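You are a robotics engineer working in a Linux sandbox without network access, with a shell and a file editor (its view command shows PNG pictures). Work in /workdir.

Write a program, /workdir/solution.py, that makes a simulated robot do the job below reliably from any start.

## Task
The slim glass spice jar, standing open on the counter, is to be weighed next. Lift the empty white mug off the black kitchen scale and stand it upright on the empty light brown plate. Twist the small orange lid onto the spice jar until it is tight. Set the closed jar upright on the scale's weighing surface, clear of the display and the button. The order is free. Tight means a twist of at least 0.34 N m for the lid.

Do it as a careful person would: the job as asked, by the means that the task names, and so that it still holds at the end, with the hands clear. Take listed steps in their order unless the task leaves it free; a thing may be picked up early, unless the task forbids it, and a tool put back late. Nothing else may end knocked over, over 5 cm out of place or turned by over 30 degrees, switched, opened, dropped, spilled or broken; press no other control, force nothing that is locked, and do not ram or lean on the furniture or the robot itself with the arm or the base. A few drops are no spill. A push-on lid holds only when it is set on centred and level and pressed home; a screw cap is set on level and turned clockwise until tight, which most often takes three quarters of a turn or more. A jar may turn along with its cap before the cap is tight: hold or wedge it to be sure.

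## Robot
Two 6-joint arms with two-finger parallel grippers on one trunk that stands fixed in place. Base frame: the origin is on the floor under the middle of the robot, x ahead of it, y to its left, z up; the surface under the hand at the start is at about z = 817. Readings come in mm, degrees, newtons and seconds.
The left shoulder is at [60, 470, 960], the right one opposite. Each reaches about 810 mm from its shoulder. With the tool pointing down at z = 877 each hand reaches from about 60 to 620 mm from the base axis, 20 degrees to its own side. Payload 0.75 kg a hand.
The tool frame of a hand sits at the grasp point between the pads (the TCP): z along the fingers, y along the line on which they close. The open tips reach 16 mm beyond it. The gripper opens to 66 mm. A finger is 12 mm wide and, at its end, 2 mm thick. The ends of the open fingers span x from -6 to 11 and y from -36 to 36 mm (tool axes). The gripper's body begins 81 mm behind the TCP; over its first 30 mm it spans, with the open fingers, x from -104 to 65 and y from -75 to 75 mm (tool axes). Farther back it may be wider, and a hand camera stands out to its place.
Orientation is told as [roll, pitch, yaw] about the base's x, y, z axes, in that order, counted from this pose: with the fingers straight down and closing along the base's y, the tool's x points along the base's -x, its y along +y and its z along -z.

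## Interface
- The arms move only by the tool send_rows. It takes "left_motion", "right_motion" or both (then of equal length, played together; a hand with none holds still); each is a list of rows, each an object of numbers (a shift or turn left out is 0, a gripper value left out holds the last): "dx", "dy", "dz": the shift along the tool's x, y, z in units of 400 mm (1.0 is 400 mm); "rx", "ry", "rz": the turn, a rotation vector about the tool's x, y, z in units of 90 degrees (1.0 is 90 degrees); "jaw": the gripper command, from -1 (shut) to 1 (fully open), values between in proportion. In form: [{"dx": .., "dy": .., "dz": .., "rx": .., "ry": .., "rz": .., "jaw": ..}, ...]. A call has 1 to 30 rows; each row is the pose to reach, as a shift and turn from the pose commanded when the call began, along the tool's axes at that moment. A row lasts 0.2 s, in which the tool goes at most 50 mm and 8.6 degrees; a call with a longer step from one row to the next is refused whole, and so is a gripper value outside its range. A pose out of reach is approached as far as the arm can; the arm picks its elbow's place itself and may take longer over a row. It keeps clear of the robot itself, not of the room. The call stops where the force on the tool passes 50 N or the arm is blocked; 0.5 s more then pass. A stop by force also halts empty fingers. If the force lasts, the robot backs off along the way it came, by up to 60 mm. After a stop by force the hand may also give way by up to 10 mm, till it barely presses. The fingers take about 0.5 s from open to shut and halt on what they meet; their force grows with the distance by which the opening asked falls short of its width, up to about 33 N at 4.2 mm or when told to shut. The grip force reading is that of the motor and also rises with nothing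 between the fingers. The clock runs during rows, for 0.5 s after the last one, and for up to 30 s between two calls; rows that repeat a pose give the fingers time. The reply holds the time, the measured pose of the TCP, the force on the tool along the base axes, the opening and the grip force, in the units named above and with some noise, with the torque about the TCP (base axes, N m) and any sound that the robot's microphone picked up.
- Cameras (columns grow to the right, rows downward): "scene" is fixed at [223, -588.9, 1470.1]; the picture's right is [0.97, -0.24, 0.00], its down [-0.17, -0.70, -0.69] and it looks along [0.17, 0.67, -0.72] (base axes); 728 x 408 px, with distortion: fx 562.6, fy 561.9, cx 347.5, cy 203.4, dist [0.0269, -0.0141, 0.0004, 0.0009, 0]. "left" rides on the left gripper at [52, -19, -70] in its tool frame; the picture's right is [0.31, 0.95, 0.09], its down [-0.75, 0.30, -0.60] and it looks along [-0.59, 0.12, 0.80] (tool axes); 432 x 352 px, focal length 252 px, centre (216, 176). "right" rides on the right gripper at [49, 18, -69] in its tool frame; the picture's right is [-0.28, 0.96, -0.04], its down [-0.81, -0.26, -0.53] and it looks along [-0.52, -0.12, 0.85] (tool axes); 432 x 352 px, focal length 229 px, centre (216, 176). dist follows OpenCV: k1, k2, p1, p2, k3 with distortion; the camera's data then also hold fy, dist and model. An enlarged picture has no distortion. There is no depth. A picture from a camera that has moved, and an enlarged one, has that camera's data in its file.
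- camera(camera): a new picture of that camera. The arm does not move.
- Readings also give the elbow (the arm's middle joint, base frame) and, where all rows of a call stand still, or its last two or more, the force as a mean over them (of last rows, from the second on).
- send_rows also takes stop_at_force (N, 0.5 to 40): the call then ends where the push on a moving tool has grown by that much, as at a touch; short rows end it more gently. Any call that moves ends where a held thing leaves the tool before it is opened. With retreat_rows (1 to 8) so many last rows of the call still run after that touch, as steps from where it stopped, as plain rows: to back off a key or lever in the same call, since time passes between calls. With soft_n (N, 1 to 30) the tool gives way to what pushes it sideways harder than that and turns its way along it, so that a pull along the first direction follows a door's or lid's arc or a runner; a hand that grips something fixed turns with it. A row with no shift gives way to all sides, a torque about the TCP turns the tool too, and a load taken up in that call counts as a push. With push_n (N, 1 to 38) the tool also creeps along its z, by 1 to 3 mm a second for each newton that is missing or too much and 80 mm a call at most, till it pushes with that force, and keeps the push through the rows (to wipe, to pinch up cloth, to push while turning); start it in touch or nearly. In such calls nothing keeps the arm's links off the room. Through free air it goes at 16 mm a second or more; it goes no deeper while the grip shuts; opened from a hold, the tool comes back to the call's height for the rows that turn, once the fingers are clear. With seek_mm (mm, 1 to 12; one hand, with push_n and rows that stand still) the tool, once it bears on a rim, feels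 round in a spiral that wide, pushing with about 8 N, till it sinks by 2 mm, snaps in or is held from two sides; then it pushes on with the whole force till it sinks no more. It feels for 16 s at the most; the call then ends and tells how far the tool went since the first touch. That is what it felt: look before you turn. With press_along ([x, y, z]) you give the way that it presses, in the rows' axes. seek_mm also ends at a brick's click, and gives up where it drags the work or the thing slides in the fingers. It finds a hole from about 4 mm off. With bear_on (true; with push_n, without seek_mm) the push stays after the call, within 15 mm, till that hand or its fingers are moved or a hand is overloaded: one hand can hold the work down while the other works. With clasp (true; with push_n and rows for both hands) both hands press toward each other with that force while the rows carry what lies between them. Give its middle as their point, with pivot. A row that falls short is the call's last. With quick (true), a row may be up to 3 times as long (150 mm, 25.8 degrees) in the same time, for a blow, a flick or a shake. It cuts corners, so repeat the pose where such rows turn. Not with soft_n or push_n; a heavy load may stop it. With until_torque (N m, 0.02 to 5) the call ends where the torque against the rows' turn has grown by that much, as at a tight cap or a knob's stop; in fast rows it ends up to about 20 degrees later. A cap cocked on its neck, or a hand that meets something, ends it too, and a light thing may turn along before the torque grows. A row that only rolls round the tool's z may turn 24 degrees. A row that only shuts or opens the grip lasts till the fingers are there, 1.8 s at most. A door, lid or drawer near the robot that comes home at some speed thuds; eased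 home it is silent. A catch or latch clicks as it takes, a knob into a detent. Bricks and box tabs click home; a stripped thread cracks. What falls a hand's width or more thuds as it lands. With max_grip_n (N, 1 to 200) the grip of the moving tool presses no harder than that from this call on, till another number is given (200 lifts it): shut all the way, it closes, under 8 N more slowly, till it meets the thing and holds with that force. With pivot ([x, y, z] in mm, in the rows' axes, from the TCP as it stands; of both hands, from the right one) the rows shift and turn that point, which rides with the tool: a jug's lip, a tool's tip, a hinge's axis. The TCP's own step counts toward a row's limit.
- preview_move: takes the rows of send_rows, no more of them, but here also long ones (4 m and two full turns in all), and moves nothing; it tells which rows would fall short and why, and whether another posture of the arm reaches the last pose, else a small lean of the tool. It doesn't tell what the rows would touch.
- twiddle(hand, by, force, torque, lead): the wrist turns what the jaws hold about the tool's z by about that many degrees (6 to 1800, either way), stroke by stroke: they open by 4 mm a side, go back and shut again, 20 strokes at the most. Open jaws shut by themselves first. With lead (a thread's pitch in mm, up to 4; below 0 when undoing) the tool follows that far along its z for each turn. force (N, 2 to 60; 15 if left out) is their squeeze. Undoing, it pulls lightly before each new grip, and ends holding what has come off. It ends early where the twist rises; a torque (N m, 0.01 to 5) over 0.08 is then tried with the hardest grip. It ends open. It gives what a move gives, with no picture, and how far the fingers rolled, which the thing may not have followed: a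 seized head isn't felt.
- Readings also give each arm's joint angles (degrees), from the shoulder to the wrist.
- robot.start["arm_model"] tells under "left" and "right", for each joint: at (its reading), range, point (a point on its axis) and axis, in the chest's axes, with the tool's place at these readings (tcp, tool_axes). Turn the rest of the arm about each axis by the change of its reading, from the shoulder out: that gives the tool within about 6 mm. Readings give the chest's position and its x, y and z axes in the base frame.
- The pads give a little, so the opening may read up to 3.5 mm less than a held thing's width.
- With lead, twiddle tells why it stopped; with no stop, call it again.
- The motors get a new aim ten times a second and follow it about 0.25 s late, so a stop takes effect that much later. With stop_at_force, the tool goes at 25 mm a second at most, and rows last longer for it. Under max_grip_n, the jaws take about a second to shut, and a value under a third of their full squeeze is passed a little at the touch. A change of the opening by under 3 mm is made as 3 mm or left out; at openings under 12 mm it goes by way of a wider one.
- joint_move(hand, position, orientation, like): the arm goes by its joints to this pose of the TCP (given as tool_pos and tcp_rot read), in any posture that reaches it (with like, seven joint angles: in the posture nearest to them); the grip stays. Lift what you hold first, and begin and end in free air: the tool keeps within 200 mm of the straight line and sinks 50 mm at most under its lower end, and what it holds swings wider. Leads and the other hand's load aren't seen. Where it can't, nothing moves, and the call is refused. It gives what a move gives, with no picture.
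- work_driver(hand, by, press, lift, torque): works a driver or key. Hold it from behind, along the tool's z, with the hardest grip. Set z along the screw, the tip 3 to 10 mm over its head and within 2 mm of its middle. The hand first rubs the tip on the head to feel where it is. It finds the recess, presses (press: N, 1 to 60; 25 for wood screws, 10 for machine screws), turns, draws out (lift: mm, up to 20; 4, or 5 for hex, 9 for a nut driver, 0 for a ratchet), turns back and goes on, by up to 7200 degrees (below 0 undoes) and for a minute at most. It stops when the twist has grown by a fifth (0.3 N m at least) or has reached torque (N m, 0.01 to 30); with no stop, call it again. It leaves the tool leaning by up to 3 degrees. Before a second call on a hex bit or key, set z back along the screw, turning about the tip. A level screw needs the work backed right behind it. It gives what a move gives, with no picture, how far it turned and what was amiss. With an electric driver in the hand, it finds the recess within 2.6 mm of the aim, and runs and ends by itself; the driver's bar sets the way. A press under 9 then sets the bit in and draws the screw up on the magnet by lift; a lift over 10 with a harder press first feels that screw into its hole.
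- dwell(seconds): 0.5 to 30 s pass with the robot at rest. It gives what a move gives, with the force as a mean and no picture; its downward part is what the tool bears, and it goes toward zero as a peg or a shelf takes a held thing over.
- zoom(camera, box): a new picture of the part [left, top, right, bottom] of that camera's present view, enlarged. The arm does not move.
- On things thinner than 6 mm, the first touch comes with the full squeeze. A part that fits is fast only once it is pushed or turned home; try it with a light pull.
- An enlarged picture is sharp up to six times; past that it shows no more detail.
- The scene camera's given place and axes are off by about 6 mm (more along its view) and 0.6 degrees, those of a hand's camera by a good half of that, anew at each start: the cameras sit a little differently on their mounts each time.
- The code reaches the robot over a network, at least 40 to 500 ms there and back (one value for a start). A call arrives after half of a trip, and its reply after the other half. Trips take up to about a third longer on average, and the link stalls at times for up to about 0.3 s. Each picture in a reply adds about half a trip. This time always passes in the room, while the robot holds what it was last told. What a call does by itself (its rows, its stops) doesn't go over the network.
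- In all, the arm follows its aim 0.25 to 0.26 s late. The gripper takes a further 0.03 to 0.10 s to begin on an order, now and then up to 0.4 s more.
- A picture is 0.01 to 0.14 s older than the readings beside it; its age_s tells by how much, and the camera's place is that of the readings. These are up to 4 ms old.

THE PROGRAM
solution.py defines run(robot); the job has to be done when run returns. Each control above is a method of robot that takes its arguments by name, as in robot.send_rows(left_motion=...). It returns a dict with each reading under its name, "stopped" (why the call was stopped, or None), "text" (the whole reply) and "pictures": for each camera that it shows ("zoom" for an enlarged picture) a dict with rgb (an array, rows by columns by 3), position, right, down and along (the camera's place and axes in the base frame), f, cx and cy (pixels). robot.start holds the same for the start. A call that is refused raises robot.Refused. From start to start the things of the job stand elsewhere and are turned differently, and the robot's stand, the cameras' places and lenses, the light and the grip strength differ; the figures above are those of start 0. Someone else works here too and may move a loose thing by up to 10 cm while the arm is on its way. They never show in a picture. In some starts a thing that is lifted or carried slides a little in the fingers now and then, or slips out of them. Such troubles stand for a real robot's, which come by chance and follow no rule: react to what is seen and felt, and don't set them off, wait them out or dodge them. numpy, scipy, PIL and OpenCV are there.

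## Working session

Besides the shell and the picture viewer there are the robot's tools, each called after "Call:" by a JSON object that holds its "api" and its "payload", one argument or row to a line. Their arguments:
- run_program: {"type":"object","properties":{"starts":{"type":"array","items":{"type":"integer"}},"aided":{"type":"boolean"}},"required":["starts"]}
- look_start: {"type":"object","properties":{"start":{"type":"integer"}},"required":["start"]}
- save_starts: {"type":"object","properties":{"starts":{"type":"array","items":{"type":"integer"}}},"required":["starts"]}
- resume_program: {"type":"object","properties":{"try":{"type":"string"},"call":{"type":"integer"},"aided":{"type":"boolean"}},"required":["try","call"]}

Start 0 reads:
t: 0.0
left_tool_pos: [335.1, 116.7, 1042.5]
left_tcp_rot: [0.6, 0.4, 0.0]
left_ft_force: [0.2, 0.6, 0.1]
left_torque: [0.02, 0.04, 0.01]
left_grip_width: 66.0
left_grasp_force: 0.1
left_joint angles: [52.1, 18.3, 0.0, 68.7, 0.0, 93.8, 52.1]
left_elbow: [153.0, 351.2, 1226.1]
right_tool_pos: [295.5, -195.7, 1133.7]
right_tcp_rot: [-0.4, 0.4, -0.1]
right_ft_force: [0.0, -0.2, -0.1]
right_torque: [-0.03, -0.02, 0.02]
right_grip_width: 66.0
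right_grasp_force: 0.0
right_joint angles: [49.3, 2.6, 0.0, 72.6, 0.1, 105.3, 49.3]
right_elbow: [107.9, -413.9, 1257.0]
chest position: [0.1, 0.0, 960.1]
chest axes: [[1.0, -0.0002, 0.0], [0.0002, 1.0, 0.0], [0.0, 0.0, 1.0]]
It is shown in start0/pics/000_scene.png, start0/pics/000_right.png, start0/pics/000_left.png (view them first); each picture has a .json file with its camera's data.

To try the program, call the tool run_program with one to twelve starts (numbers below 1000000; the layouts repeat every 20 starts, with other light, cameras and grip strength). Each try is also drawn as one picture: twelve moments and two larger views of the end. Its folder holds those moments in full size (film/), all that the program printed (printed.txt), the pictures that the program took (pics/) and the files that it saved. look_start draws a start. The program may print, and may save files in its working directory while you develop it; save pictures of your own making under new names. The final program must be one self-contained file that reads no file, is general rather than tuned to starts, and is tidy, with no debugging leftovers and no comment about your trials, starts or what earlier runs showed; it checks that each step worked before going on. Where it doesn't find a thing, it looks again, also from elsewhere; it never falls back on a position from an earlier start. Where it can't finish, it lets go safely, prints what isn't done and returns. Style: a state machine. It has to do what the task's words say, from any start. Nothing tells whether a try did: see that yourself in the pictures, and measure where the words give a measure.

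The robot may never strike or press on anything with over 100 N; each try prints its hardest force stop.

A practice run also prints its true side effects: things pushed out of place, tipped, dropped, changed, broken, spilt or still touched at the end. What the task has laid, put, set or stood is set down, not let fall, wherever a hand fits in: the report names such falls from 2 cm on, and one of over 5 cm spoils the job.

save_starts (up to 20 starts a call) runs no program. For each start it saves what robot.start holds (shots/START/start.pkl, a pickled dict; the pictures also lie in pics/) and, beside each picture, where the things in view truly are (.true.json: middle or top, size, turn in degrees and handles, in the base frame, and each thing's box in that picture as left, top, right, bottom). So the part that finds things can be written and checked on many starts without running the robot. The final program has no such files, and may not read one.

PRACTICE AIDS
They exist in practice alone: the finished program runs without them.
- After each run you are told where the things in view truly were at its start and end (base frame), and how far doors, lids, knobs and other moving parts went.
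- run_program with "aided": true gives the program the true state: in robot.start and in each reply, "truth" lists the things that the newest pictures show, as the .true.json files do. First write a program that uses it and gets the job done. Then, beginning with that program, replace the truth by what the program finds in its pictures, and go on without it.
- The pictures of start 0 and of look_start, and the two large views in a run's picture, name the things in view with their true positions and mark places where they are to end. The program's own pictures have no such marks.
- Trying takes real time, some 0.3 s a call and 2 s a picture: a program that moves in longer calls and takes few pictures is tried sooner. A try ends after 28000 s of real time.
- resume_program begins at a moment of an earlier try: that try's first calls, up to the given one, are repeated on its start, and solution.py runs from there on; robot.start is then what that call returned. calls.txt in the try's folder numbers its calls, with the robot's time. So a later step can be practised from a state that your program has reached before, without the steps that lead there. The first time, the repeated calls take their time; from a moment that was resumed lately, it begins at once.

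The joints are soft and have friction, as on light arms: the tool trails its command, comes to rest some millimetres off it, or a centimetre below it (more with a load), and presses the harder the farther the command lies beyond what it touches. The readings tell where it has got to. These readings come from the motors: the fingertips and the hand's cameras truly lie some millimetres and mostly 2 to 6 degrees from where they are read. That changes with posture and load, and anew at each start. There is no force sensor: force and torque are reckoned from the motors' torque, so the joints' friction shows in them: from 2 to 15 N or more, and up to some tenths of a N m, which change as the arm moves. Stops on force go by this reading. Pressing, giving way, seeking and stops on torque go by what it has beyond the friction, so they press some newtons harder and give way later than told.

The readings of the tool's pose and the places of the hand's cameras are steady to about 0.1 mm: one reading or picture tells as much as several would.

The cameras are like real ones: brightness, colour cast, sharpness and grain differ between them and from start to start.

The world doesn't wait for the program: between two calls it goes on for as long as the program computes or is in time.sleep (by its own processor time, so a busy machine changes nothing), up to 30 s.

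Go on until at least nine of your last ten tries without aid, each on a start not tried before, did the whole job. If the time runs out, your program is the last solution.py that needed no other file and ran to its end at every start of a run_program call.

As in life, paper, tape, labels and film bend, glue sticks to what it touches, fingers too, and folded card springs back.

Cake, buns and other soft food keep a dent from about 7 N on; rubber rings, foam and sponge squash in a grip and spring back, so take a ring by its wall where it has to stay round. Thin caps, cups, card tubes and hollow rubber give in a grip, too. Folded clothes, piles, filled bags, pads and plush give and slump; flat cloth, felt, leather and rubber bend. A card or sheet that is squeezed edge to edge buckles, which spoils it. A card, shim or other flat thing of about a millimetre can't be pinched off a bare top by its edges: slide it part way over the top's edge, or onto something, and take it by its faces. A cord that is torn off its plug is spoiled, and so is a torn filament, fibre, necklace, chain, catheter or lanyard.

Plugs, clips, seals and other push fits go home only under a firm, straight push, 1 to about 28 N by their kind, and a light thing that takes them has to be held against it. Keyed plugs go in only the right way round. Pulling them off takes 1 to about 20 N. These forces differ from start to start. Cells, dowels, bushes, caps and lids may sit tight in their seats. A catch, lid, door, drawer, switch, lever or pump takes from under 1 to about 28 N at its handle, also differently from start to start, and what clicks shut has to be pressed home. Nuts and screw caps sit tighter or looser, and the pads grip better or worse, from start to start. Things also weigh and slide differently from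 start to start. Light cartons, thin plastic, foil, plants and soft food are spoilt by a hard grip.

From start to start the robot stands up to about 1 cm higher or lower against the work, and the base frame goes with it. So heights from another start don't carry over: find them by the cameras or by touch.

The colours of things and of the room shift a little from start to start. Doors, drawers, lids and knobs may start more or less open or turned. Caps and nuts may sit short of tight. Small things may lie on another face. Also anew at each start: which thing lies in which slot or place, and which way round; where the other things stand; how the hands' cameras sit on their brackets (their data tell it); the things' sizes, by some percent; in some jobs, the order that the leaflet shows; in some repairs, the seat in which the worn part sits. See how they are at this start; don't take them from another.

```bash
cd /workdir && ls -laR . | head -50 && cat start0/pics/*.json && python3 -c "import cv2, numpy, scipy; print(cv2.__version__, numpy.__version__, scipy.__version__)"; nproc; free -g
```

```text
.:
total 16
drwxr-xr-x  4 agent agent 4096 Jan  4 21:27 .
drwxr-xr-x 22 root  root  4096 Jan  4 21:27 ..
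drwxr-xr-x  2 agent agent 4096 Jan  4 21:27 pics
drwxr-xr-x  3 agent agent 4096 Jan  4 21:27 start0

./pics:
total 8
drwxr-xr-x 2 agent agent 4096 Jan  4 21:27 .
drwxr-xr-x 4 agent agent 4096 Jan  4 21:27 ..

./start0:
total 12
drwxr-xr-x 3 agent agent 4096 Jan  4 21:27 .
drwxr-xr-x 4 agent agent 4096 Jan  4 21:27 ..
drwxr-xr-x 2 agent agent 4096 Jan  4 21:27 pics

./start0/pics:
total 948
drwxr-xr-x 2 agent agent   4096 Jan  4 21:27 .
drwxr-xr-x 3 agent agent   4096 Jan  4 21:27 ..
-rw-r--r-- 1 agent agent    195 Jan  1  1970 000_left.json
-rw-r--r-- 1 agent agent 223584 Jan  1  1970 000_left.png
-rw-r--r-- 1 agent agent    197 Jan  1  1970 000_right.json
-rw-r--r-- 1 agent agent 266087 Jan  1  1970 000_right.png
-rw-r--r-- 1 agent agent    274 Jan  1  1970 000_scene.json
-rw-r--r-- 1 agent agent 458291 Jan  1  1970 000_scene.png
{"position": [282.6, 96.5, 1112.1], "right": [-0.3077, 0.9484, -0.0763], "down": [0.7503, 0.2911, 0.5936], "along": [0.5851, 0.1254, -0.8011], "f": 252.2, "cx": 216.0, "cy": 176.0, "age_s": 0.05}{"position": [245.7, -177.7, 1201.2], "right": [0.281, 0.9592, 0.0288], "down": [0.8101, -0.2532, 0.5286], "along": [0.5145, -0.1252, -0.8483], "f": 229.3, "cx": 216.0, "cy": 176.0, "age_s": 0.038}{"position": [223.0, -588.9, 1470.1], "right": [0.9711, -0.2387, 0.0], "down": [-0.1725, -0.7018, -0.6912], "along": [0.165, 0.6712, -0.7227], "f": 562.6, "cx": 347.5, "cy": 203.4, "fy": 561.9, "dist": [0.0269, -0.0141, 0.0004, 0.0009, 0], "model": "radial", "age_s": 0.065}4.12.0 2.3.5 1.16.1
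2
               total        used        free      shared  buff/cache   available
Mem:               3           0           3           0           0           3
Swap:              0           0           0
```

View /workdir/start0/pics/000_scene.png

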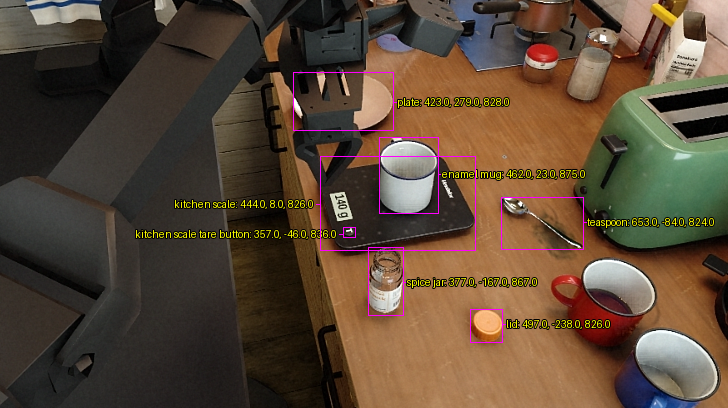

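View /workdir/start0/pics/000_right.png

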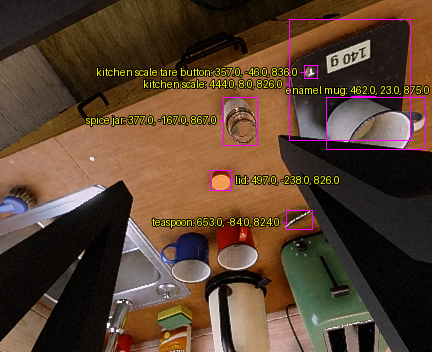

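View /workdir/start0/pics/000_left.png

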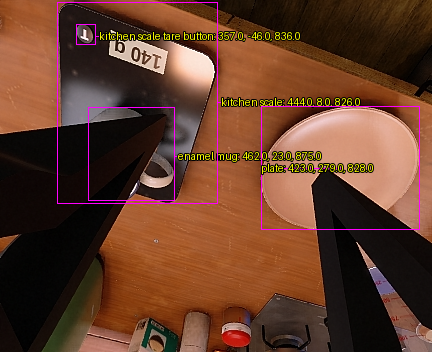

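Call:
{"api": "save_starts", "payload": {
  "starts": [0,1,2,3,4,5,6,7,8,9,10,11,12,13,14,15,16,17,18,19]
}}

```text
shots/0: start.pkl, pics/000_scene.true.json, pics/000_right.true.json, pics/000_left.true.json
shots/1: start.pkl, pics/000_scene.true.json, pics/000_right.true.json, pics/000_left.true.json
shots/2: start.pkl, pics/000_scene.true.json, pics/000_right.true.json, pics/000_left.true.json
shots/3: start.pkl, pics/000_scene.true.json, pics/000_right.true.json, pics/000_left.true.json
shots/4: start.pkl, pics/000_scene.true.json, pics/000_right.true.json, pics/000_left.true.json
shots/5: start.pkl, pics/000_scene.true.json, pics/000_right.true.json, pics/000_left.true.json
shots/6: start.pkl, pics/000_scene.true.json, pics/000_right.true.json, pics/000_left.true.json
shots/7: start.pkl, pics/000_scene.true.json, pics/000_right.true.json, pics/000_left.true.json
shots/8: start.pkl, pics/000_scene.true.json, pics/000_right.true.json, pics/000_left.true.json
shots/9: start.pkl, pics/000_scene.true.json, pics/000_right.true.json, pics/000_left.true.json
shots/10: start.pkl, pics/000_scene.true.json, pics/000_right.true.json, pics/000_left.true.json
shots/11: start.pkl, pics/000_scene.true.json, pics/000_right.true.json, pics/000_left.true.json
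shots/12: start.pkl, pics/000_scene.true.json, pics/000_right.true.json, pics/000_left.true.json
shots/13: start.pkl, pics/000_scene.true.json, pics/000_right.true.json, pics/000_left.true.json
shots/14: start.pkl, pics/000_scene.true.json, pics/000_right.true.json, pics/000_left.true.json
shots/15: start.pkl, pics/000_scene.true.json, pics/000_right.true.json, pics/000_left.true.json
shots/16: start.pkl, pics/000_scene.true.json, pics/000_right.true.json, pics/000_left.true.json
shots/17: start.pkl, pics/000_scene.true.json, pics/000_right.true.json, pics/000_left.true.json
shots/18: start.pkl, pics/000_scene.true.json, pics/000_right.true.json, pics/000_left.true.json
shots/19: start.pkl, pics/000_scene.true.json, pics/000_right.true.json, pics/000_left.true.json
```

```bash
cd /workdir && ls shots/0/pics && cat shots/0/pics/000_scene.true.json && echo && cat shots/0/pics/000_right.true.json && python3 -c "
import pickle
s=pickle.load(open('shots/0/start.pkl','rb'))
for k,v in s.items():
    if k=='pictures':
        for c,p in v.items(): print(c,{a:(b if a!='rgb' else b.shape) for a,b in p.items()})
    else: print(k,':',v)
"
```

```text
000_left.json
000_left.png
000_left.true.json
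000_right.json
000_right.png
000_right.true.json
000_scene.json
000_scene.png
000_scene.true.json
{"time_s": 0.0, "things": [{"name": "enamel mug", "centre": [462.0, 23.0, 875.0], "size": [118.0, 86.0, 80.0], "yaw": 89.0, "tilt": 0, "foot_top_z": [835.0, 915.0], "handles": [[463.0, 80.0, 886.0]], "box": [379, 137, 438, 213]}, {"name": "spice jar", "centre": [377.0, -167.0, 867.0], "size": [43.0, 43.0, 100.0], "yaw": -56.0, "tilt": 0, "foot_top_z": [817.0, 917.0], "box": [368, 247, 403, 315]}, {"name": "kitchen scale tare button", "centre": [357.0, -46.0, 836.0], "handles": [[357.0, -46.0, 837.0]], "moves": "slides", "axis": [0.0, 0.0, -1.0], "now": -0.0, "shut_open": [0.0, 2.0], "box": [343, 227, 355, 237]}, {"name": "kitchen scale", "centre": [444.0, 8.0, 826.0], "size": [170.0, 220.0, 18.0], "yaw": -91.0, "tilt": 0, "foot_top_z": [817.0, 835.0], "box": [320, 156, 475, 250]}, {"name": "plate", "centre": [423.0, 279.0, 828.0], "size": [188.0, 188.0, 24.0], "yaw": -76.0, "tilt": 0, "foot_top_z": [817.0, 840.0], "box": [293, 72, 393, 130]}, {"name": "lid", "centre": [497.0, -238.0, 826.0], "size": [39.0, 39.0, 18.0], "yaw": 61.0, "tilt": 0, "foot_top_z": [817.0, 835.0], "box": [470, 309, 502, 342]}, {"name": "teaspoon", "centre": [653.0, -84.0, 824.0], "size": [140.0, 29.0, 14.0], "yaw": 124.0, "tilt": 0, "foot_top_z": [817.0, 831.0], "handles": [[664.0, -101.0, 823.0]], "box": [501, 197, 583, 249]}]}
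{"time_s": 0.0, "things": [{"name": "enamel mug", "centre": [462.0, 23.0, 875.0], "size": [118.0, 86.0, 80.0], "yaw": 89.0, "tilt": 0, "foot_top_z": [835.0, 915.0], "handles": [[463.0, 80.0, 886.0]], "box": [326, 97, 425, 149]}, {"name": "spice jar", "centre": [377.0, -167.0, 867.0], "size": [43.0, 43.0, 100.0], "yaw": -56.0, "tilt": 0, "foot_top_z": [817.0, 917.0], "box": [223, 97, 257, 145]}, {"name": "kitchen scale tare button", "centre": [357.0, -46.0, 836.0], "handles": [[357.0, -46.0, 837.0]], "moves": "slides", "axis": [0.0, 0.0, -1.0], "now": -0.0, "shut_open": [0.0, 2.0], "box": [304, 65, 317, 78]}, {"name": "kitchen scale", "centre": [444.0, 8.0, 826.0], "size": [170.0, 220.0, 18.0], "yaw": -91.0, "tilt": 0, "foot_top_z": [817.0, 835.0], "box": [289, 19, 410, 140]}, {"name": "plate", "centre": [423.0, 279.0, 828.0], "size": [188.0, 188.0, 24.0], "yaw": -76.0, "tilt": 0, "foot_top_z": [817.0, 840.0]}, {"name": "lid", "centre": [497.0, -238.0, 826.0], "size": [39.0, 39.0, 18.0], "yaw": 61.0, "tilt": 0, "foot_top_z": [817.0, 835.0], "box": [211, 170, 231, 190]}, {"name": "teaspoon", "centre": [653.0, -84.0, 824.0], "size": [140.0, 29.0, 14.0], "yaw": 124.0, "tilt": 0, "foot_top_z": [817.0, 831.0], "handles": [[664.0, -101.0, 823.0]], "box": [286, 210, 312, 229]}]}stopped : None
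text : t: 0.0
left_tool_pos: [335.1, 116.7, 1042.5]
left_tcp_rot: [0.6, 0.4, 0.0]
left_ft_force: [0.2, 0.6, 0.1]
left_torque: [0.02, 0.04, 0.01]
left_grip_width: 66.0
left_grasp_force: 0.1
left_joint angles: [52.1, 18.3, 0.0, 68.7, 0.0, 93.8, 52.1]
left_elbow: [153.0, 351.2, 1226.1]
right_tool_pos: [295.5, -195.7, 1133.7]
right_tcp_rot: [-0.4, 0.4, -0.1]
right_ft_force: [0.0, -0.2, -0.1]
right_torque: [-0.03, -0.02, 0.02]
right_grip_width: 66.0
right_grasp_force: 0.0
right_joint angles: [49.3, 2.6, 0.0, 72.6, 0.1, 105.3, 49.3]
right_elbow: [107.9, -413.9, 1257.0]
chest position: [0.1, 0.0, 960.1]
chest axes: [[1.0, -0.0002, 0.0], [0.0002, 1.0, 0.0], [0.0, 0.0, 1.0]]
t : 0.0
left_tool_pos : [335.1, 116.7, 1042.5]
left_tcp_rot : [0.6, 0.4, 0.0]
left_ft_force : [0.2, 0.6, 0.1]
left_torque : [0.02, 0.04, 0.01]
left_grip_width : 66.0
left_grasp_force : 0.1
left_joint angles : [52.1, 18.3, 0.0, 68.7, 0.0, 93.8, 52.1]
left_elbow : [153.0, 351.2, 1226.1]
right_tool_pos : [295.5, -195.7, 1133.7]
right_tcp_rot : [-0.4, 0.4, -0.1]
right_ft_force : [0.0, -0.2, -0.1]
right_torque : [-0.03, -0.02, 0.02]
right_grip_width : 66.0
right_grasp_force : 0.0
right_joint angles : [49.3, 2.6, 0.0, 72.6, 0.1, 105.3, 49.3]
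right_elbow : [107.9, -413.9, 1257.0]
chest position : [0.1, 0.0, 960.1]
chest axes : [[1.0, -0.0002, 0.0], [0.0002, 1.0, 0.0], [0.0, 0.0, 1.0]]
scene {'position': array([ 223. , -588.9, 1470.1]), 'right': array([ 0.9711, -0.2387,  0.    ]), 'down': array([-0.1725, -0.7018, -0.6912]), 'along': array([ 0.165 ,  0.6712, -0.7227]), 'f': 562.6, 'cx': 347.5, 'cy': 203.4, 'fy': 561.9, 'dist': array([ 0.0269, -0.0141,  0.0004,  0.0009,  0.    ]), 'model': 'radial', 'age_s': 0.065, 'rgb': (408, 728, 3)}
right {'position': array([ 245.7, -177.7, 1201.2]), 'right': array([0.281 , 0.9592, 0.0288]), 'down': array([ 0.8101, -0.2532,  0.5286]), 'along': array([ 0.5145, -0.1252, -0.8483]), 'f': 229.3, 'cx': 216.0, 'cy': 176.0, 'age_s': 0.038, 'rgb': (352, 432, 3)}
left {'position': array([ 282.6,   96.5, 1112.1]), 'right': array([-0.3077,  0.9484, -0.0763]), 'down': array([0.7503, 0.2911, 0.5936]), 'along': array([ 0.5851,  0.1254, -0.8011]), 'f': 252.2, 'cx': 216.0, 'cy': 176.0, 'age_s': 0.05, 'rgb': (352, 432, 3)}
arm_model : {'left': {'at': [52.12, 18.27, 0.0, 68.68, -0.05, 93.77, 52.07], 'range': [[-175.0, 175.0], [-104.0, 70.0], [0.0, 0.0], [2.0, 178.0], [-175.0, 175.0], [-105.0, 126.0], [-175.0, 175.0]], 'point': [[60.0, 470.0, -48.0], [60.0, 470.0, 0.0], [60.0, 470.0, 0.0], [152.5, 351.1, 266.2], [275.1, 193.5, 276.8], [336.4, 114.7, 282.1], [335.7, 115.8, 177.4]], 'axis': [[0.0, 0.0, -1.0], [0.7893, 0.614, 0.0], [0.0, 0.0, 0.0], [0.7893, 0.614, 0.0], [-0.6131, 0.7882, -0.0531], [0.7893, 0.614, 0.0008], [0.0072, -0.0106, 0.9999]], 'slides': [False, False, False, False, False, False, False], 'tcp': [335.0, 116.8, 82.4], 'tool_axes': [[-1.0, 0.0, 0.0064], [0.0, 0.9999, 0.0106], [-0.0064, 0.0106, -0.9999]]}, 'right': {'at': [49.31, 2.65, 0.0, 72.61, 0.07, 105.34, 49.32], 'range': [[-175.0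, 175.0], [-104.0, 70.0], [0.0, 0.0], [2.0, 178.0], [-175.0, 175.0], [-105.0, 126.0], [-175.0, 175.0]], 'point': [[60.0, -470.0, -48.1], [60.0, -470.0, 0.0], [60.0, -470.0, 0.0], [107.8, -414.4, 296.9], [233.9, -267.7, 347.8], [297.0, -194.4, 373.3], [296.2, -195.1, 268.5]], 'axis': [[0.0, 0.0, 1.0], [-0.7583, 0.6519, 0.0], [0.0, 0.0, 0.0], [-0.7583, 0.6519, 0.0], [0.6305, 0.7333, 0.2544], [-0.7585, 0.6517, 0.0012], [-0.0078, -0.0071, -0.9999]], 'slides': [False, False, False, False, False, False, False], 'tcp': [295.5, -195.8, 173.5], 'tool_axes': [[-1.0, 0.0007, 0.007], [0.0007, 1.0, -0.0071], [-0.007, -0.0071, -1.0]]}}
```

```bash
cd /workdir && mkdir -p tmp && python3 -c "
import pickle, numpy as np, cv2
for g in range(4):
    ims=[]
    for i in range(g*6,min(20,g*6+6)):
        s=pickle.load(open(f'shots/{i}/start.pkl','rb'))
        im=s['pictures']['scene']['rgb'][:,:,::-1].copy()
        cv2.putText(im,str(i),(5,30),0,1,(0,255,255),2)
        ims.append(im)
    while len(ims)%2: ims.append(ims[0]*0)
    cv2.imwrite(f'tmp/m{g}.png',np.vstack([np.hstack(ims[k:k+2]) for k in range(0,len(ims),2)]))
"
```

```text
(no output)
```

View /workdir/tmp/m0.png

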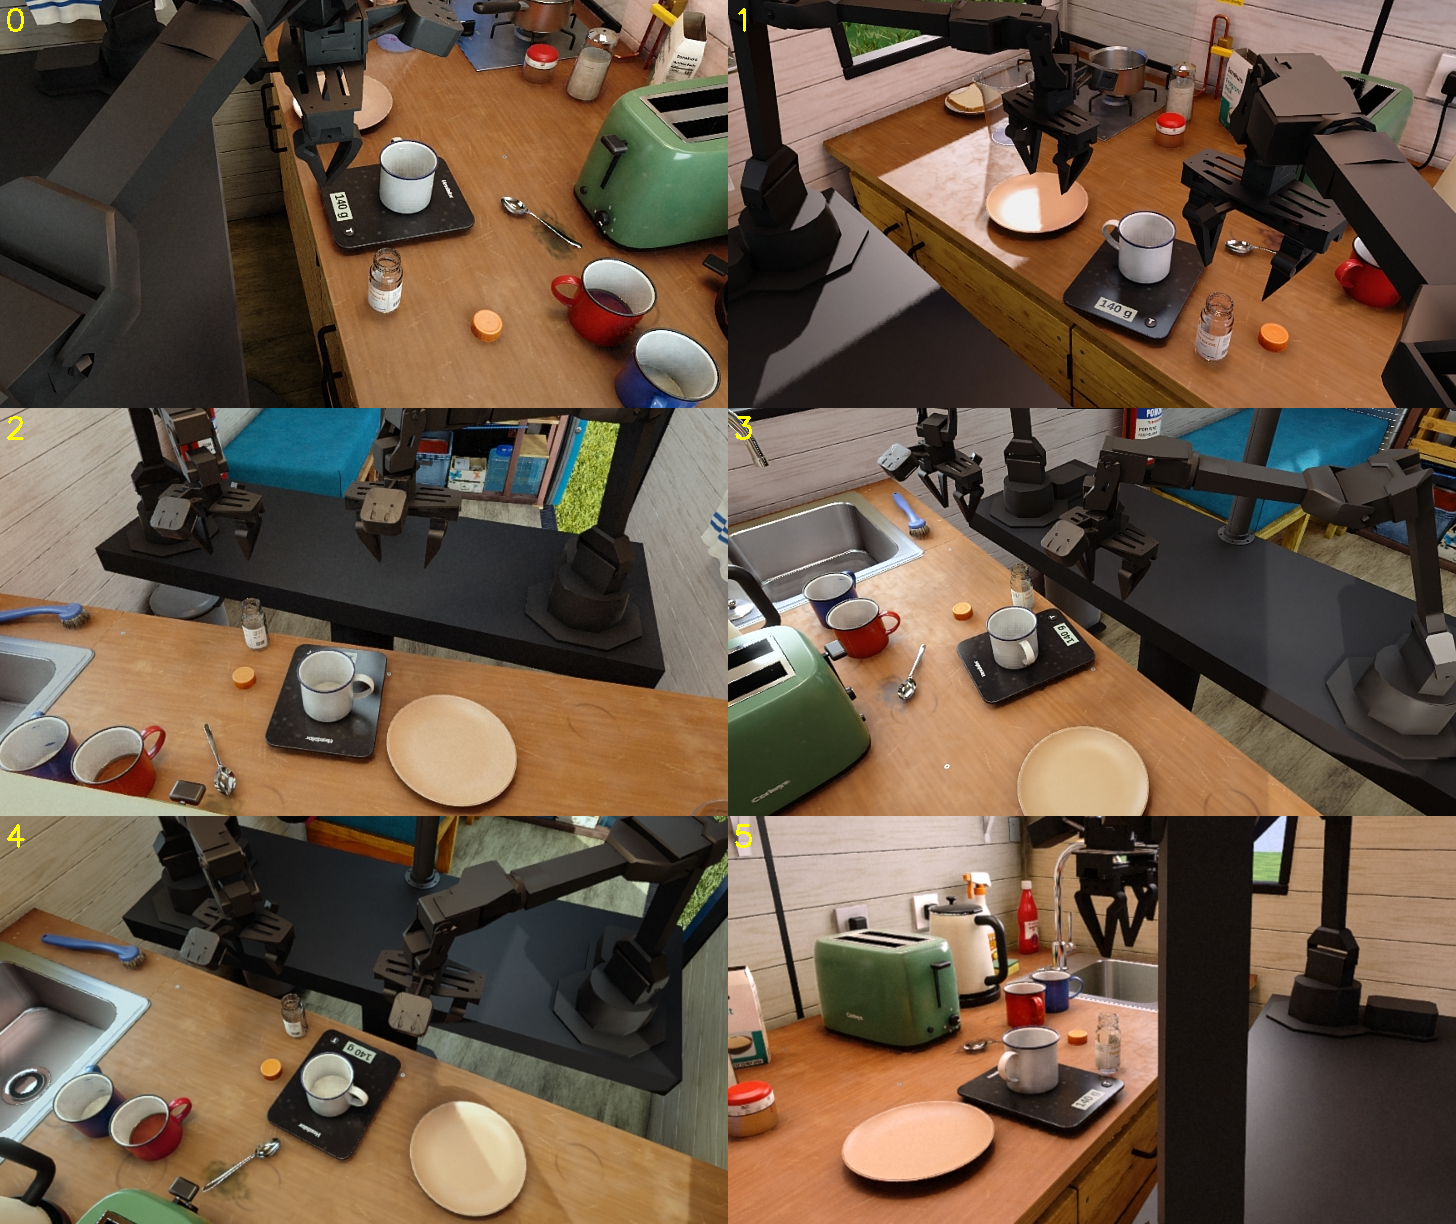

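View /workdir/tmp/m1.png

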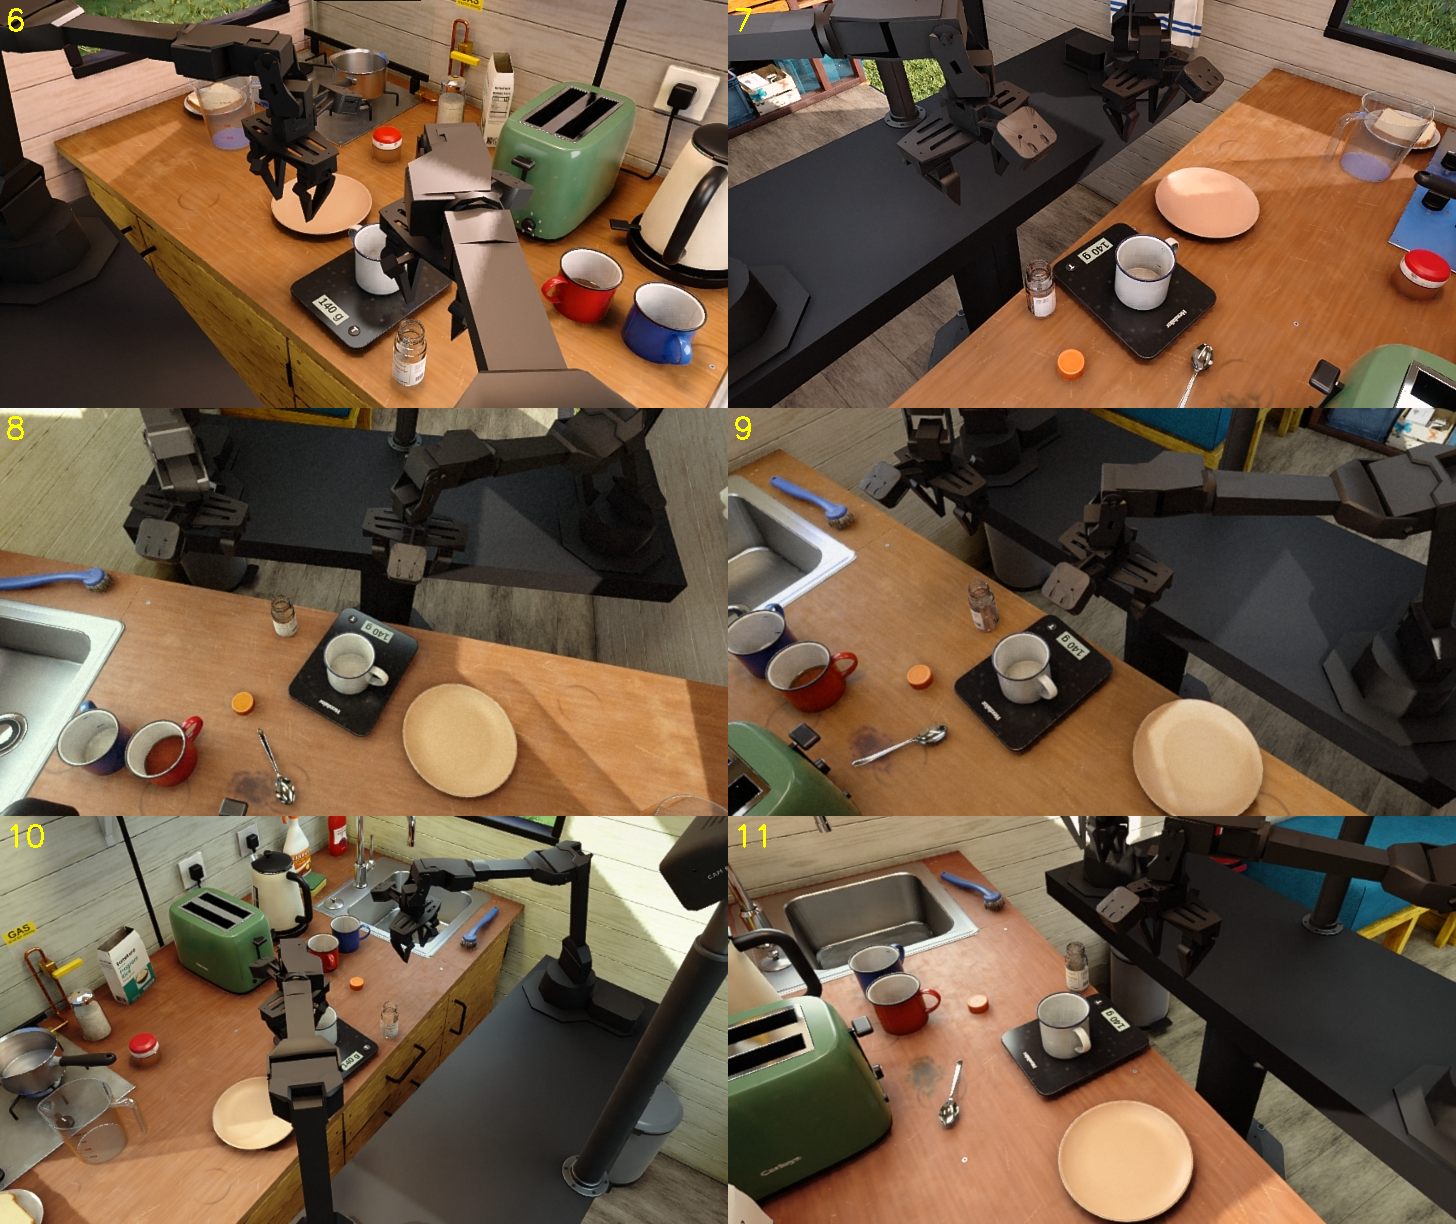

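View /workdir/tmp/m2.png

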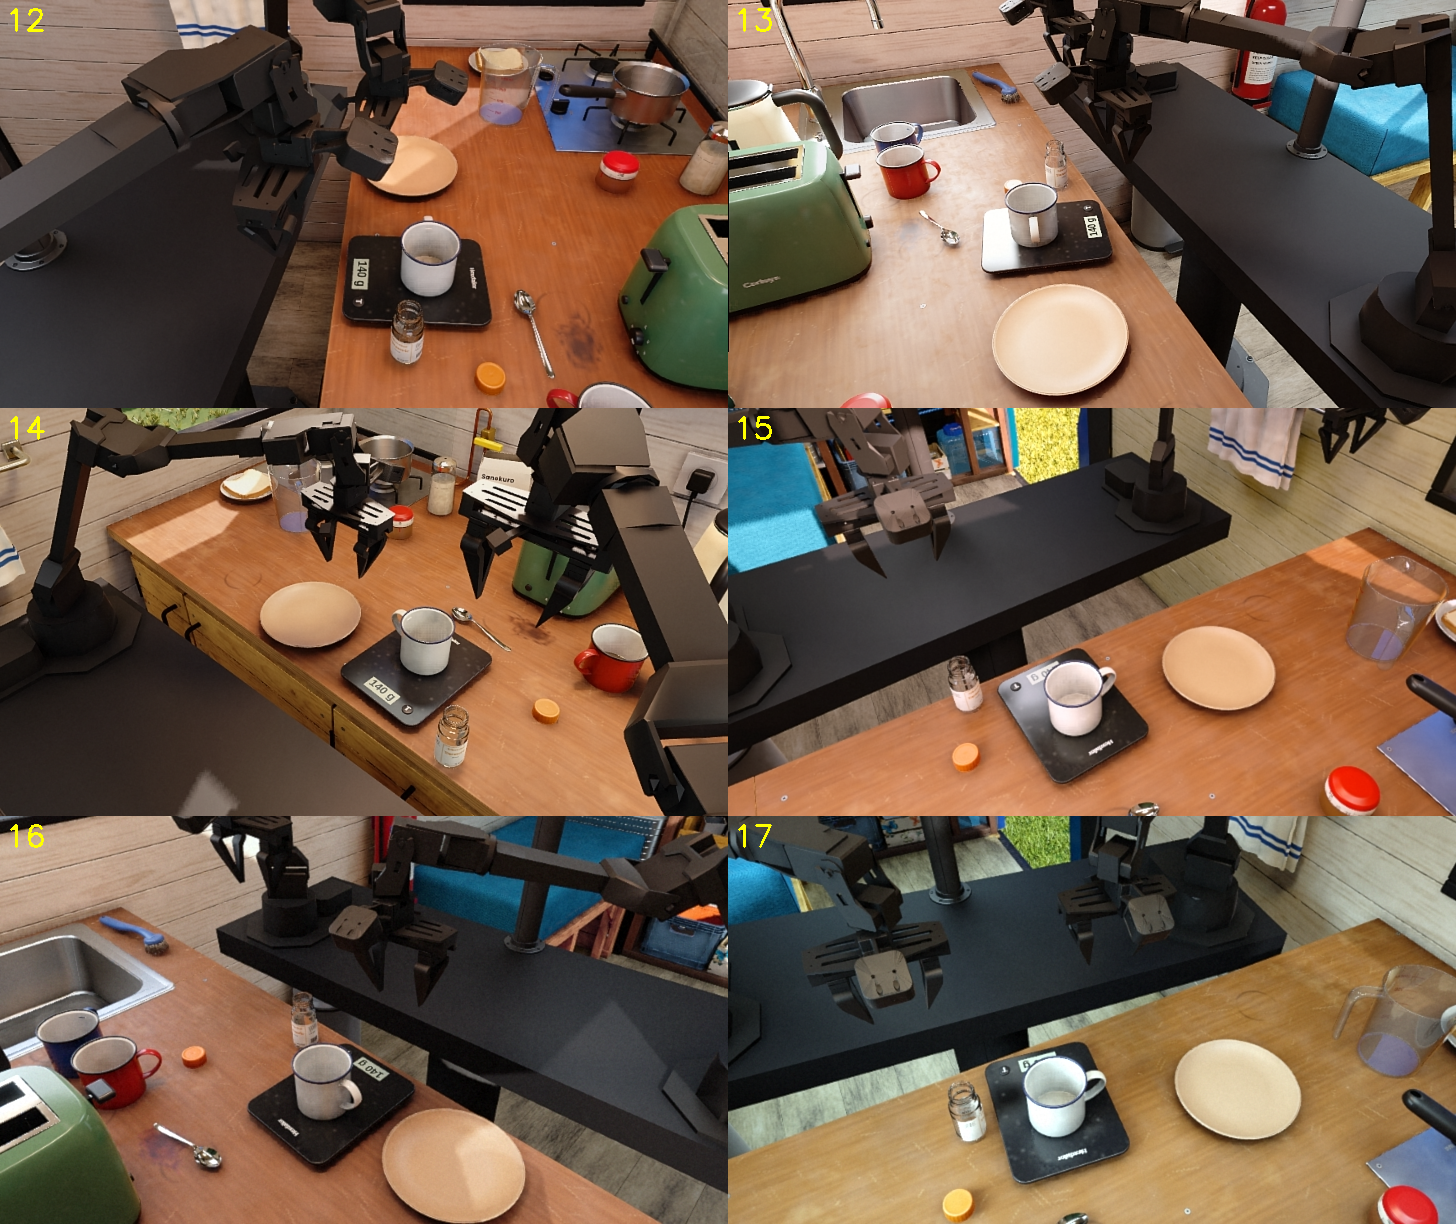

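```bash
cd /workdir && python3 -c "
import pickle, json, numpy as np
for i in range(20):
    s=pickle.load(open(f'shots/{i}/start.pkl','rb'))
    T={}
    for c in ['scene','left','right']:
        for t in json.load(open(f'shots/{i}/pics/000_{c}.true.json'))['things']: T[t['name']]=t
    print(i, 'L',s['left_tool_pos'],s['left_tcp_rot'],'R',s['right_tool_pos'],s['right_tcp_rot'],'cam',s['pictures']['scene']['position'],s['pictures']['scene']['along'],s['pictures']['scene']['f'],s['pictures']['left']['f'],s['pictures']['right']['f'])
    for n,t in sorted(T.items()):
        print('    ',n,t['centre'],t.get('size'),t.get('yaw'),t.get('tilt'),t.get('foot_top_z'),t.get('handles') if 'mug' in n else '')
"
```

```text
0 L [335.1, 116.7, 1042.5] [0.6, 0.4, 0.0] R [295.5, -195.7, 1133.7] [-0.4, 0.4, -0.1] cam [ 223.  -588.9 1470.1] [ 0.165   0.6712 -0.7227] 562.6 252.2 229.3
     enamel mug [462.0, 23.0, 875.0] [118.0, 86.0, 80.0] 89.0 0 [835.0, 915.0] [[463.0, 80.0, 886.0]]
     kitchen scale [444.0, 8.0, 826.0] [170.0, 220.0, 18.0] -91.0 0 [817.0, 835.0] 
     kitchen scale tare button [357.0, -46.0, 836.0] None None None None 
     lid [497.0, -238.0, 826.0] [39.0, 39.0, 18.0] 61.0 0 [817.0, 835.0] 
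     plate [423.0, 279.0, 828.0] [188.0, 188.0, 24.0] -76.0 0 [817.0, 840.0] 
     spice jar [377.0, -167.0, 867.0] [43.0, 43.0, 100.0] -56.0 0 [817.0, 917.0] 
     teaspoon [653.0, -84.0, 824.0] [140.0, 29.0, 14.0] 124.0 0 [817.0, 831.0] 
1 L [326.2, 139.1, 1018.6] [0.6, 0.4, -0.1] R [308.8, -173.5, 1058.4] [-0.7, 0.5, 0.0] cam [ -96.  -369.8 1449.2] [ 0.5528  0.5727 -0.6053] 562.6 279.3 255.6
     enamel mug [662.0, -337.0, 853.0] [118.0, 86.0, 80.0] -136.0 0 [813.0, 893.0] [[621.0, -376.0, 864.0]]
     kitchen scale [418.0, 38.0, 822.0] [170.0, 220.0, 18.0] -73.0 0 [813.0, 831.0] Traceback (most recent call last):
  File "<string>", line 10, in <module>
    print('    ',n,t['centre'],t.get('size'),t.get('yaw'),t.get('tilt'),t.get('foot_top_z'),t.get('handles') if 'mug' in n else '')
                   ~^^^^^^^^^^
KeyError: 'centre'
```

```bash
cd /workdir && python3 -c "
import pickle, json, numpy as np
for i in range(20):
    s=pickle.load(open(f'shots/{i}/start.pkl','rb'))
    T={}
    for c in ['scene','left','right']:
        for t in json.load(open(f'shots/{i}/pics/000_{c}.true.json'))['things']: T[t['name']+str(t.get('centre',t.get('top')))]=t
    print(i, 'L',np.round(s['left_tool_pos']),'R',np.round(s['right_tool_pos']),'cam',s['pictures']['scene']['position'].round(),s['pictures']['scene']['f'],s['pictures']['left']['f'],s['pictures']['right']['f'])
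    o=[]
    for n,t in sorted(T.items()):
        c=t.get('centre',t.get('top'))
        if 'spoon' in n: continue
        if 'mug' in n and c[1]<-200: o.append('omug%s'%[int(x) for x in c[:2]]); continue
        o.append('%s%s%s y%s'%(t['name'].split()[-1],[int(x) for x in c],[int(x) for x in t.get('size',[])],t.get('yaw')) + (' TILT%s'%t['tilt'] if t.get('tilt') else ''))
    print('   ',' '.join(o).replace(', ',','))
"
```

```text
0 L [ 335.  117. 1042.] R [ 296. -196. 1134.] cam [ 223. -589. 1470.] 562.6 252.2 229.3
    mug[462,23,875][118,86,80] y89.0 button[357,-46,836][] yNone scale[444,8,826][170,220,18] y-91.0 lid[497,-238,826][39,39,18] y61.0 plate[423,279,828][188,188,24] y-76.0 jar[377,-167,867][43,43,100] y-56.0
1 L [ 326.  139. 1019.] R [ 309. -174. 1058.] cam [ -96. -370. 1449.] 562.6 279.3 255.6
    mug[431,58,871][118,86,80] y107.0 omug[649,-212] omug[662,-337] pan[435,44,831][146,140] y-73.0 button[353,-40,832][] yNone scale[418,38,822][170,220,18] y-73.0 lid[463,-171,822][39,39,18] y137.0 plate[429,298,822][116,116] y84.0 plate[429,298,825][188,188,24] y84.0 jar[386,-122,863][43,43,100] y-92.0
2 L [ 317.  159. 1074.] R [ 334. -118. 1030.] cam [ 890.  291. 1463.] 478.9 267.6 258.5
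    mug[431,98,883][118,86,80] y100.0 mug[634,-139,865][118,86,80] y157.0 omug[654,-262] pan[433,83,843][146,140] y-80.0 button[340,11,844][] yNone scale[415,80,834][170,220,18] y-80.0 lid[423,-79,834][39,39,18] y126.0 plate[450,285,833][116,116] y-108.0 plate[450,285,836][188,188,24] y-108.0 jar[333,-99,875][43,43,100] y40.0 dial[705,1,863][] yNone button[701,61,863][] yNone drawer[531,-81,641][] yNone
3 L [ 347.   72. 1032.] R [ 376. -287. 1034.] cam [ 784.  457. 1483.] 479.9 230.0 223.3
    brush[306,-671,847][250,50,39] y75.0 mug[442,-50,885][118,86,80] y75.0 omug[597,-420] omug[601,-295] switch[794,-292,865][] yNone button[323,-91,846][] yNone scale[421,-60,836][170,220,18] y-105.0 lid[433,-245,836][39,39,18] y125.0 plate[533,205,836][116,116] y-117.0 plate[533,205,839][188,188,24] y-117.0 jar[330,-174,877][43,43,100] y-164.0 dial[696,-172,865][] yNone button[704,-112,865][] yNone
4 L [ 321.  148. 1017.] R [ 325. -140. 1016.] cam [ 738.  227. 1601.] 469.0 280.2 264.9
    mug[427,40,869][118,86,80] y82.0 omug[574,-342] omug[577,-217] pan[425,25,829][146,140] y-98.0 button[315,-16,830][] yNone scale[407,27,820][170,220,18] y-98.0 lid[409,-105,820][39,39,18] y53.0 plate[444,279,820][116,116] y176.0 plate[444,279,823][188,188,24] y176.0 jar[308,-101,861][43,43,100] y17.0 dial[673,-93,849][] yNone button[680,-34,849][] yNone drawer[486,-142,627][] yNone
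5 L [ 270.  107. 1092.] R [ 316. -162. 1088.] cam [  17.  697. 1223.] 546.1 262.8 240.2
    mug[442,47,869][118,86,80] y85.0 omug[609,-223] omug[609,-349] pan[441,32,829][146,140] y-95.0 button[333,-14,830][] yNone scale[423,34,820][170,220,18] y-95.0 lid[476,-189,820][39,39,18] y33.0 plate[488,231,819][116,116] y-95.0 plate[488,231,822][188,188,24] y-95.0 jar[370,-100,861][43,43,100] y-108.0
6 L [ 330.  130. 1027.] R [ 328. -133. 1028.] cam [   6. -385. 1484.] 550.7 276.4 256.9
    mug[442,88,880][118,86,80] y91.0 mug[637,-153,862][118,86,80] y156.0 omug[656,-276] button[339,17,841][] yNone scale[425,73,831][170,220,18] y-89.0 lid[530,-108,831][39,39,18] y113.0 plate[491,293,831][116,116] y144.0 plate[491,293,834][188,188,24] y144.0 jar[355,-80,872][43,43,100] y-92.0 dial[709,-14,860][] yNone button[706,46,860][] yNone drawer[534,-95,638][] yNone
7 L [ 337.  110. 1015.] R [ 308. -176. 1062.] cam [ 685. -419. 1452.] 481.0 244.4 257.0
    mug[462,-6,868][118,86,80] y83.0 omug[644,-233] button[351,-63,829][] yNone scale[443,-19,819][170,220,18] y-97.0 lid[461,-182,819][39,39,18] y107.0 plate[432,222,819][116,116] y-25.0 plate[432,222,822][188,188,24] y-25.0 jar[361,-141,860][43,43,100] y149.0
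8 L [ 353.   38. 1030.] R [ 394. -278. 1070.] cam [ 823.   14. 1624.] 460.7 258.5 249.4
    brush[348,-684,847][250,50,39] y99.0 mug[477,-31,885][118,86,80] y68.0 omug[641,-434] omug[646,-309] pan[471,-45,845][146,140] y-112.0 button[354,-56,846][] yNone scale[455,-38,836][170,220,18] y-112.0 lid[550,-227,836][39,39,18] y119.0 plate[560,154,836][116,116] y-5.0 plate[560,154,839][188,188,24] y-5.0 jar[385,-185,877][43,43,100] y66.0 dial[743,-186,865][] yNone button[752,-126,865][] yNone
9 L [ 338.  105. 1028.] R [ 371. -194. 1027.] cam [ 723.  388. 1600.] 533.7 243.3 229.8
    mug[444,27,880][118,86,80] y84.0 omug[645,-236] omug[656,-360] pan[443,12,840][146,140] y-96.0 button[334,-33,841][] yNone scale[425,14,831][170,220,18] y-96.0 lid[543,-134,831][39,39,18] y52.0 plate[373,296,831][116,116] y170.0 plate[373,296,834][188,188,24] y170.0 jar[392,-138,872][43,43,100] y-1.0 dial[726,-102,860][] yNone button[727,-42,860][] yNone drawer[546,-171,638][] yNone
10 L [ 368.  200. 1027.] R [ 329. -133. 1059.] cam [-222.  710. 1833.] 546.1 234.6 225.4
    mug[451,85,878][118,86,80] y87.0 mug[639,-156,860][118,86,80] y154.0 omug[653,-281] pan[450,70,838][146,140] y-93.0 button[343,20,839][] yNone scale[432,70,829][170,220,18] y-93.0 timer[735,367,838][62,62,34] y-143.0 lid[521,-152,829][39,39,18] y55.0 jug[595,556,893][173,120,145] y-134.0 plate[408,315,829][116,116] y-149.0 plate[408,315,832][188,188,24] y-149.0 jar[341,-67,870][43,43,100] y-127.0 dial[735,367,868][] yNone dial[716,-20,858][] yNone
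11 L [ 343.   86. 1033.] R [ 302. -186. 1089.] cam [ 764.  528. 1487.] 502.5 224.3 253.0
    mug[475,-1,886][118,86,80] y88.0 omug[664,-246] button[369,-68,847][] yNone scale[456,-16,837][170,220,18] y-92.0 lid[552,-210,837][39,39,18] y62.0 plate[524,223,837][116,116] y93.0 plate[524,223,840][188,188,24] y93.0 jar[365,-150,878][43,43,100] y104.0
12 L [ 329.  132. 1022.] R [ 272. -102. 1074.] cam [ 424. -466. 1476.] 520.5 240.1 241.0
    mug[419,74,874][118,86,80] y98.0 mug[635,-145,856][118,86,80] y157.0 button[326,-10,836][] yNone scale[404,56,825][170,220,18] y-82.0 lid[520,-89,825][39,39,18] y152.0 plate[359,333,825][116,116] y-132.0 plate[359,333,828][188,188,24] y-132.0 jar[405,-68,866][43,43,100] y-30.0 dial[706,-6,854][] yNone button[702,54,854][] yNone
13 L [ 339.  102. 1034.] R [ 320. -152. 1061.] cam [ 633.  676. 1402.] 480.0 258.5 237.7
    mug[466,47,888][118,86,80] y75.0 omug[629,-224] omug[631,-349] button[347,7,849][] yNone scale[445,37,839][170,220,18] y-105.0 lid[452,-133,839][39,39,18] y92.0 plate[500,259,839][116,116] y79.0 plate[500,259,842][188,188,24] y79.0 jar[364,-116,880][43,43,100] y-159.0 button[724,-36,868][] yNone
14 L [ 347.   74. 1034.] R [ 272. -227. 1162.] cam [-181. -395. 1525.] 551.6 231.9 227.4
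    mug[408,-35,887][118,86,80] y85.0 omug[577,-288] button[298,-95,849][] yNone scale[389,-49,838][170,220,18] y-95.0 timer[718,238,847][62,62,34] y-51.0 lid[444,-256,838][39,39,18] y55.0 plate[366,180,838][116,116] y79.0 plate[366,180,841][188,188,24] y79.0 jar[278,-186,879][43,43,100] y-40.0 dial[718,238,877][] yNone dial[669,-162,867][] yNone button[675,-102,867][] yNone
15 L [ 361.  675. 1046.] R [ 314. -164. 1112.] cam [ 922. -249. 1526.] 519.3 250.0 244.2
    mug[478,-5,887][118,86,80] y90.0 omug[639,-252] button[374,-74,848][] yNone scale[460,-20,838][170,220,18] y-90.0 lid[445,-191,838][39,39,18] y83.0 jug[639,506,902][173,120,145] y-52.0 plate[527,235,838][116,116] y13.0 plate[716,685,839][148,146,20] y-94.0 bread[719,688,845][] yNone jar[349,-147,879][43,43,100] y119.0 towel[31,781,958][] yNone
16 L [ 351.   48. 1024.] R [ 342. -241. 1100.] cam [ 872.  398. 1425.] 540.7 273.5 259.3
    mug[448,-2,878][118,86,80] y85.0 omug[603,-414] omug[607,-289] button[338,-63,839][] yNone scale[429,-16,829][170,220,18] y-95.0 lid[499,-267,829][39,39,18] y64.0 plate[422,193,829][116,116] y-76.0 plate[422,193,832][188,188,24] y-76.0 jar[347,-152,870][43,43,100] y86.0 dial[702,-165,858][] yNone button[710,-106,858][] yNone
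17 L [ 320.  152. 1029.] R [ 322. -147. 1029.] cam [ 861. -101. 1517.] 552.9 233.1 237.9
    mug[422,37,881][118,86,80] y87.0 mug[620,-196,863][118,86,80] y156.0 omug[637,-320] button[315,-28,842][] yNone scale[404,23,832][170,220,18] y-93.0 lid[501,-141,832][39,39,18] y148.0 plate[476,295,832][116,116] y97.0 plate[476,295,835][188,188,24] y97.0 jar[393,-100,873][43,43,100] y177.0 dial[693,-58,861][] yNone button[691,2,861][] yNone drawer[518,-137,639][] yNone
18 L [ 337.  110. 1020.] R [ 290. -204. 1122.] cam [1003.  439. 1844.] 573.9 262.5 224.3
    mug[471,19,873][118,86,80] y89.0 button[366,-50,834][] yNone scale[453,4,824][170,220,18] y-91.0 lid[486,-203,824][39,39,18] y137.0 plate[538,250,824][116,116] y-9.0 plate[538,250,827][188,188,24] y-9.0 jar[428,-151,865][43,43,100] y160.0
19 L [ 322.  148. 1027.] R [ 333. -120. 1026.] cam [ 819.  579. 1471.] 476.5 242.0 270.8
    mug[484,37,880][118,86,80] y81.0 omug[657,-337] omug[658,-212] button[370,-16,841][] yNone scale[464,25,831][170,220,18] y-99.0 lid[485,-116,831][39,39,18] y62.0 plate[568,295,830][116,116] y-177.0 plate[568,295,833][188,188,24] y-177.0 jar[402,-110,872][43,43,100] y75.0 dial[751,-87,860][] yNone
```

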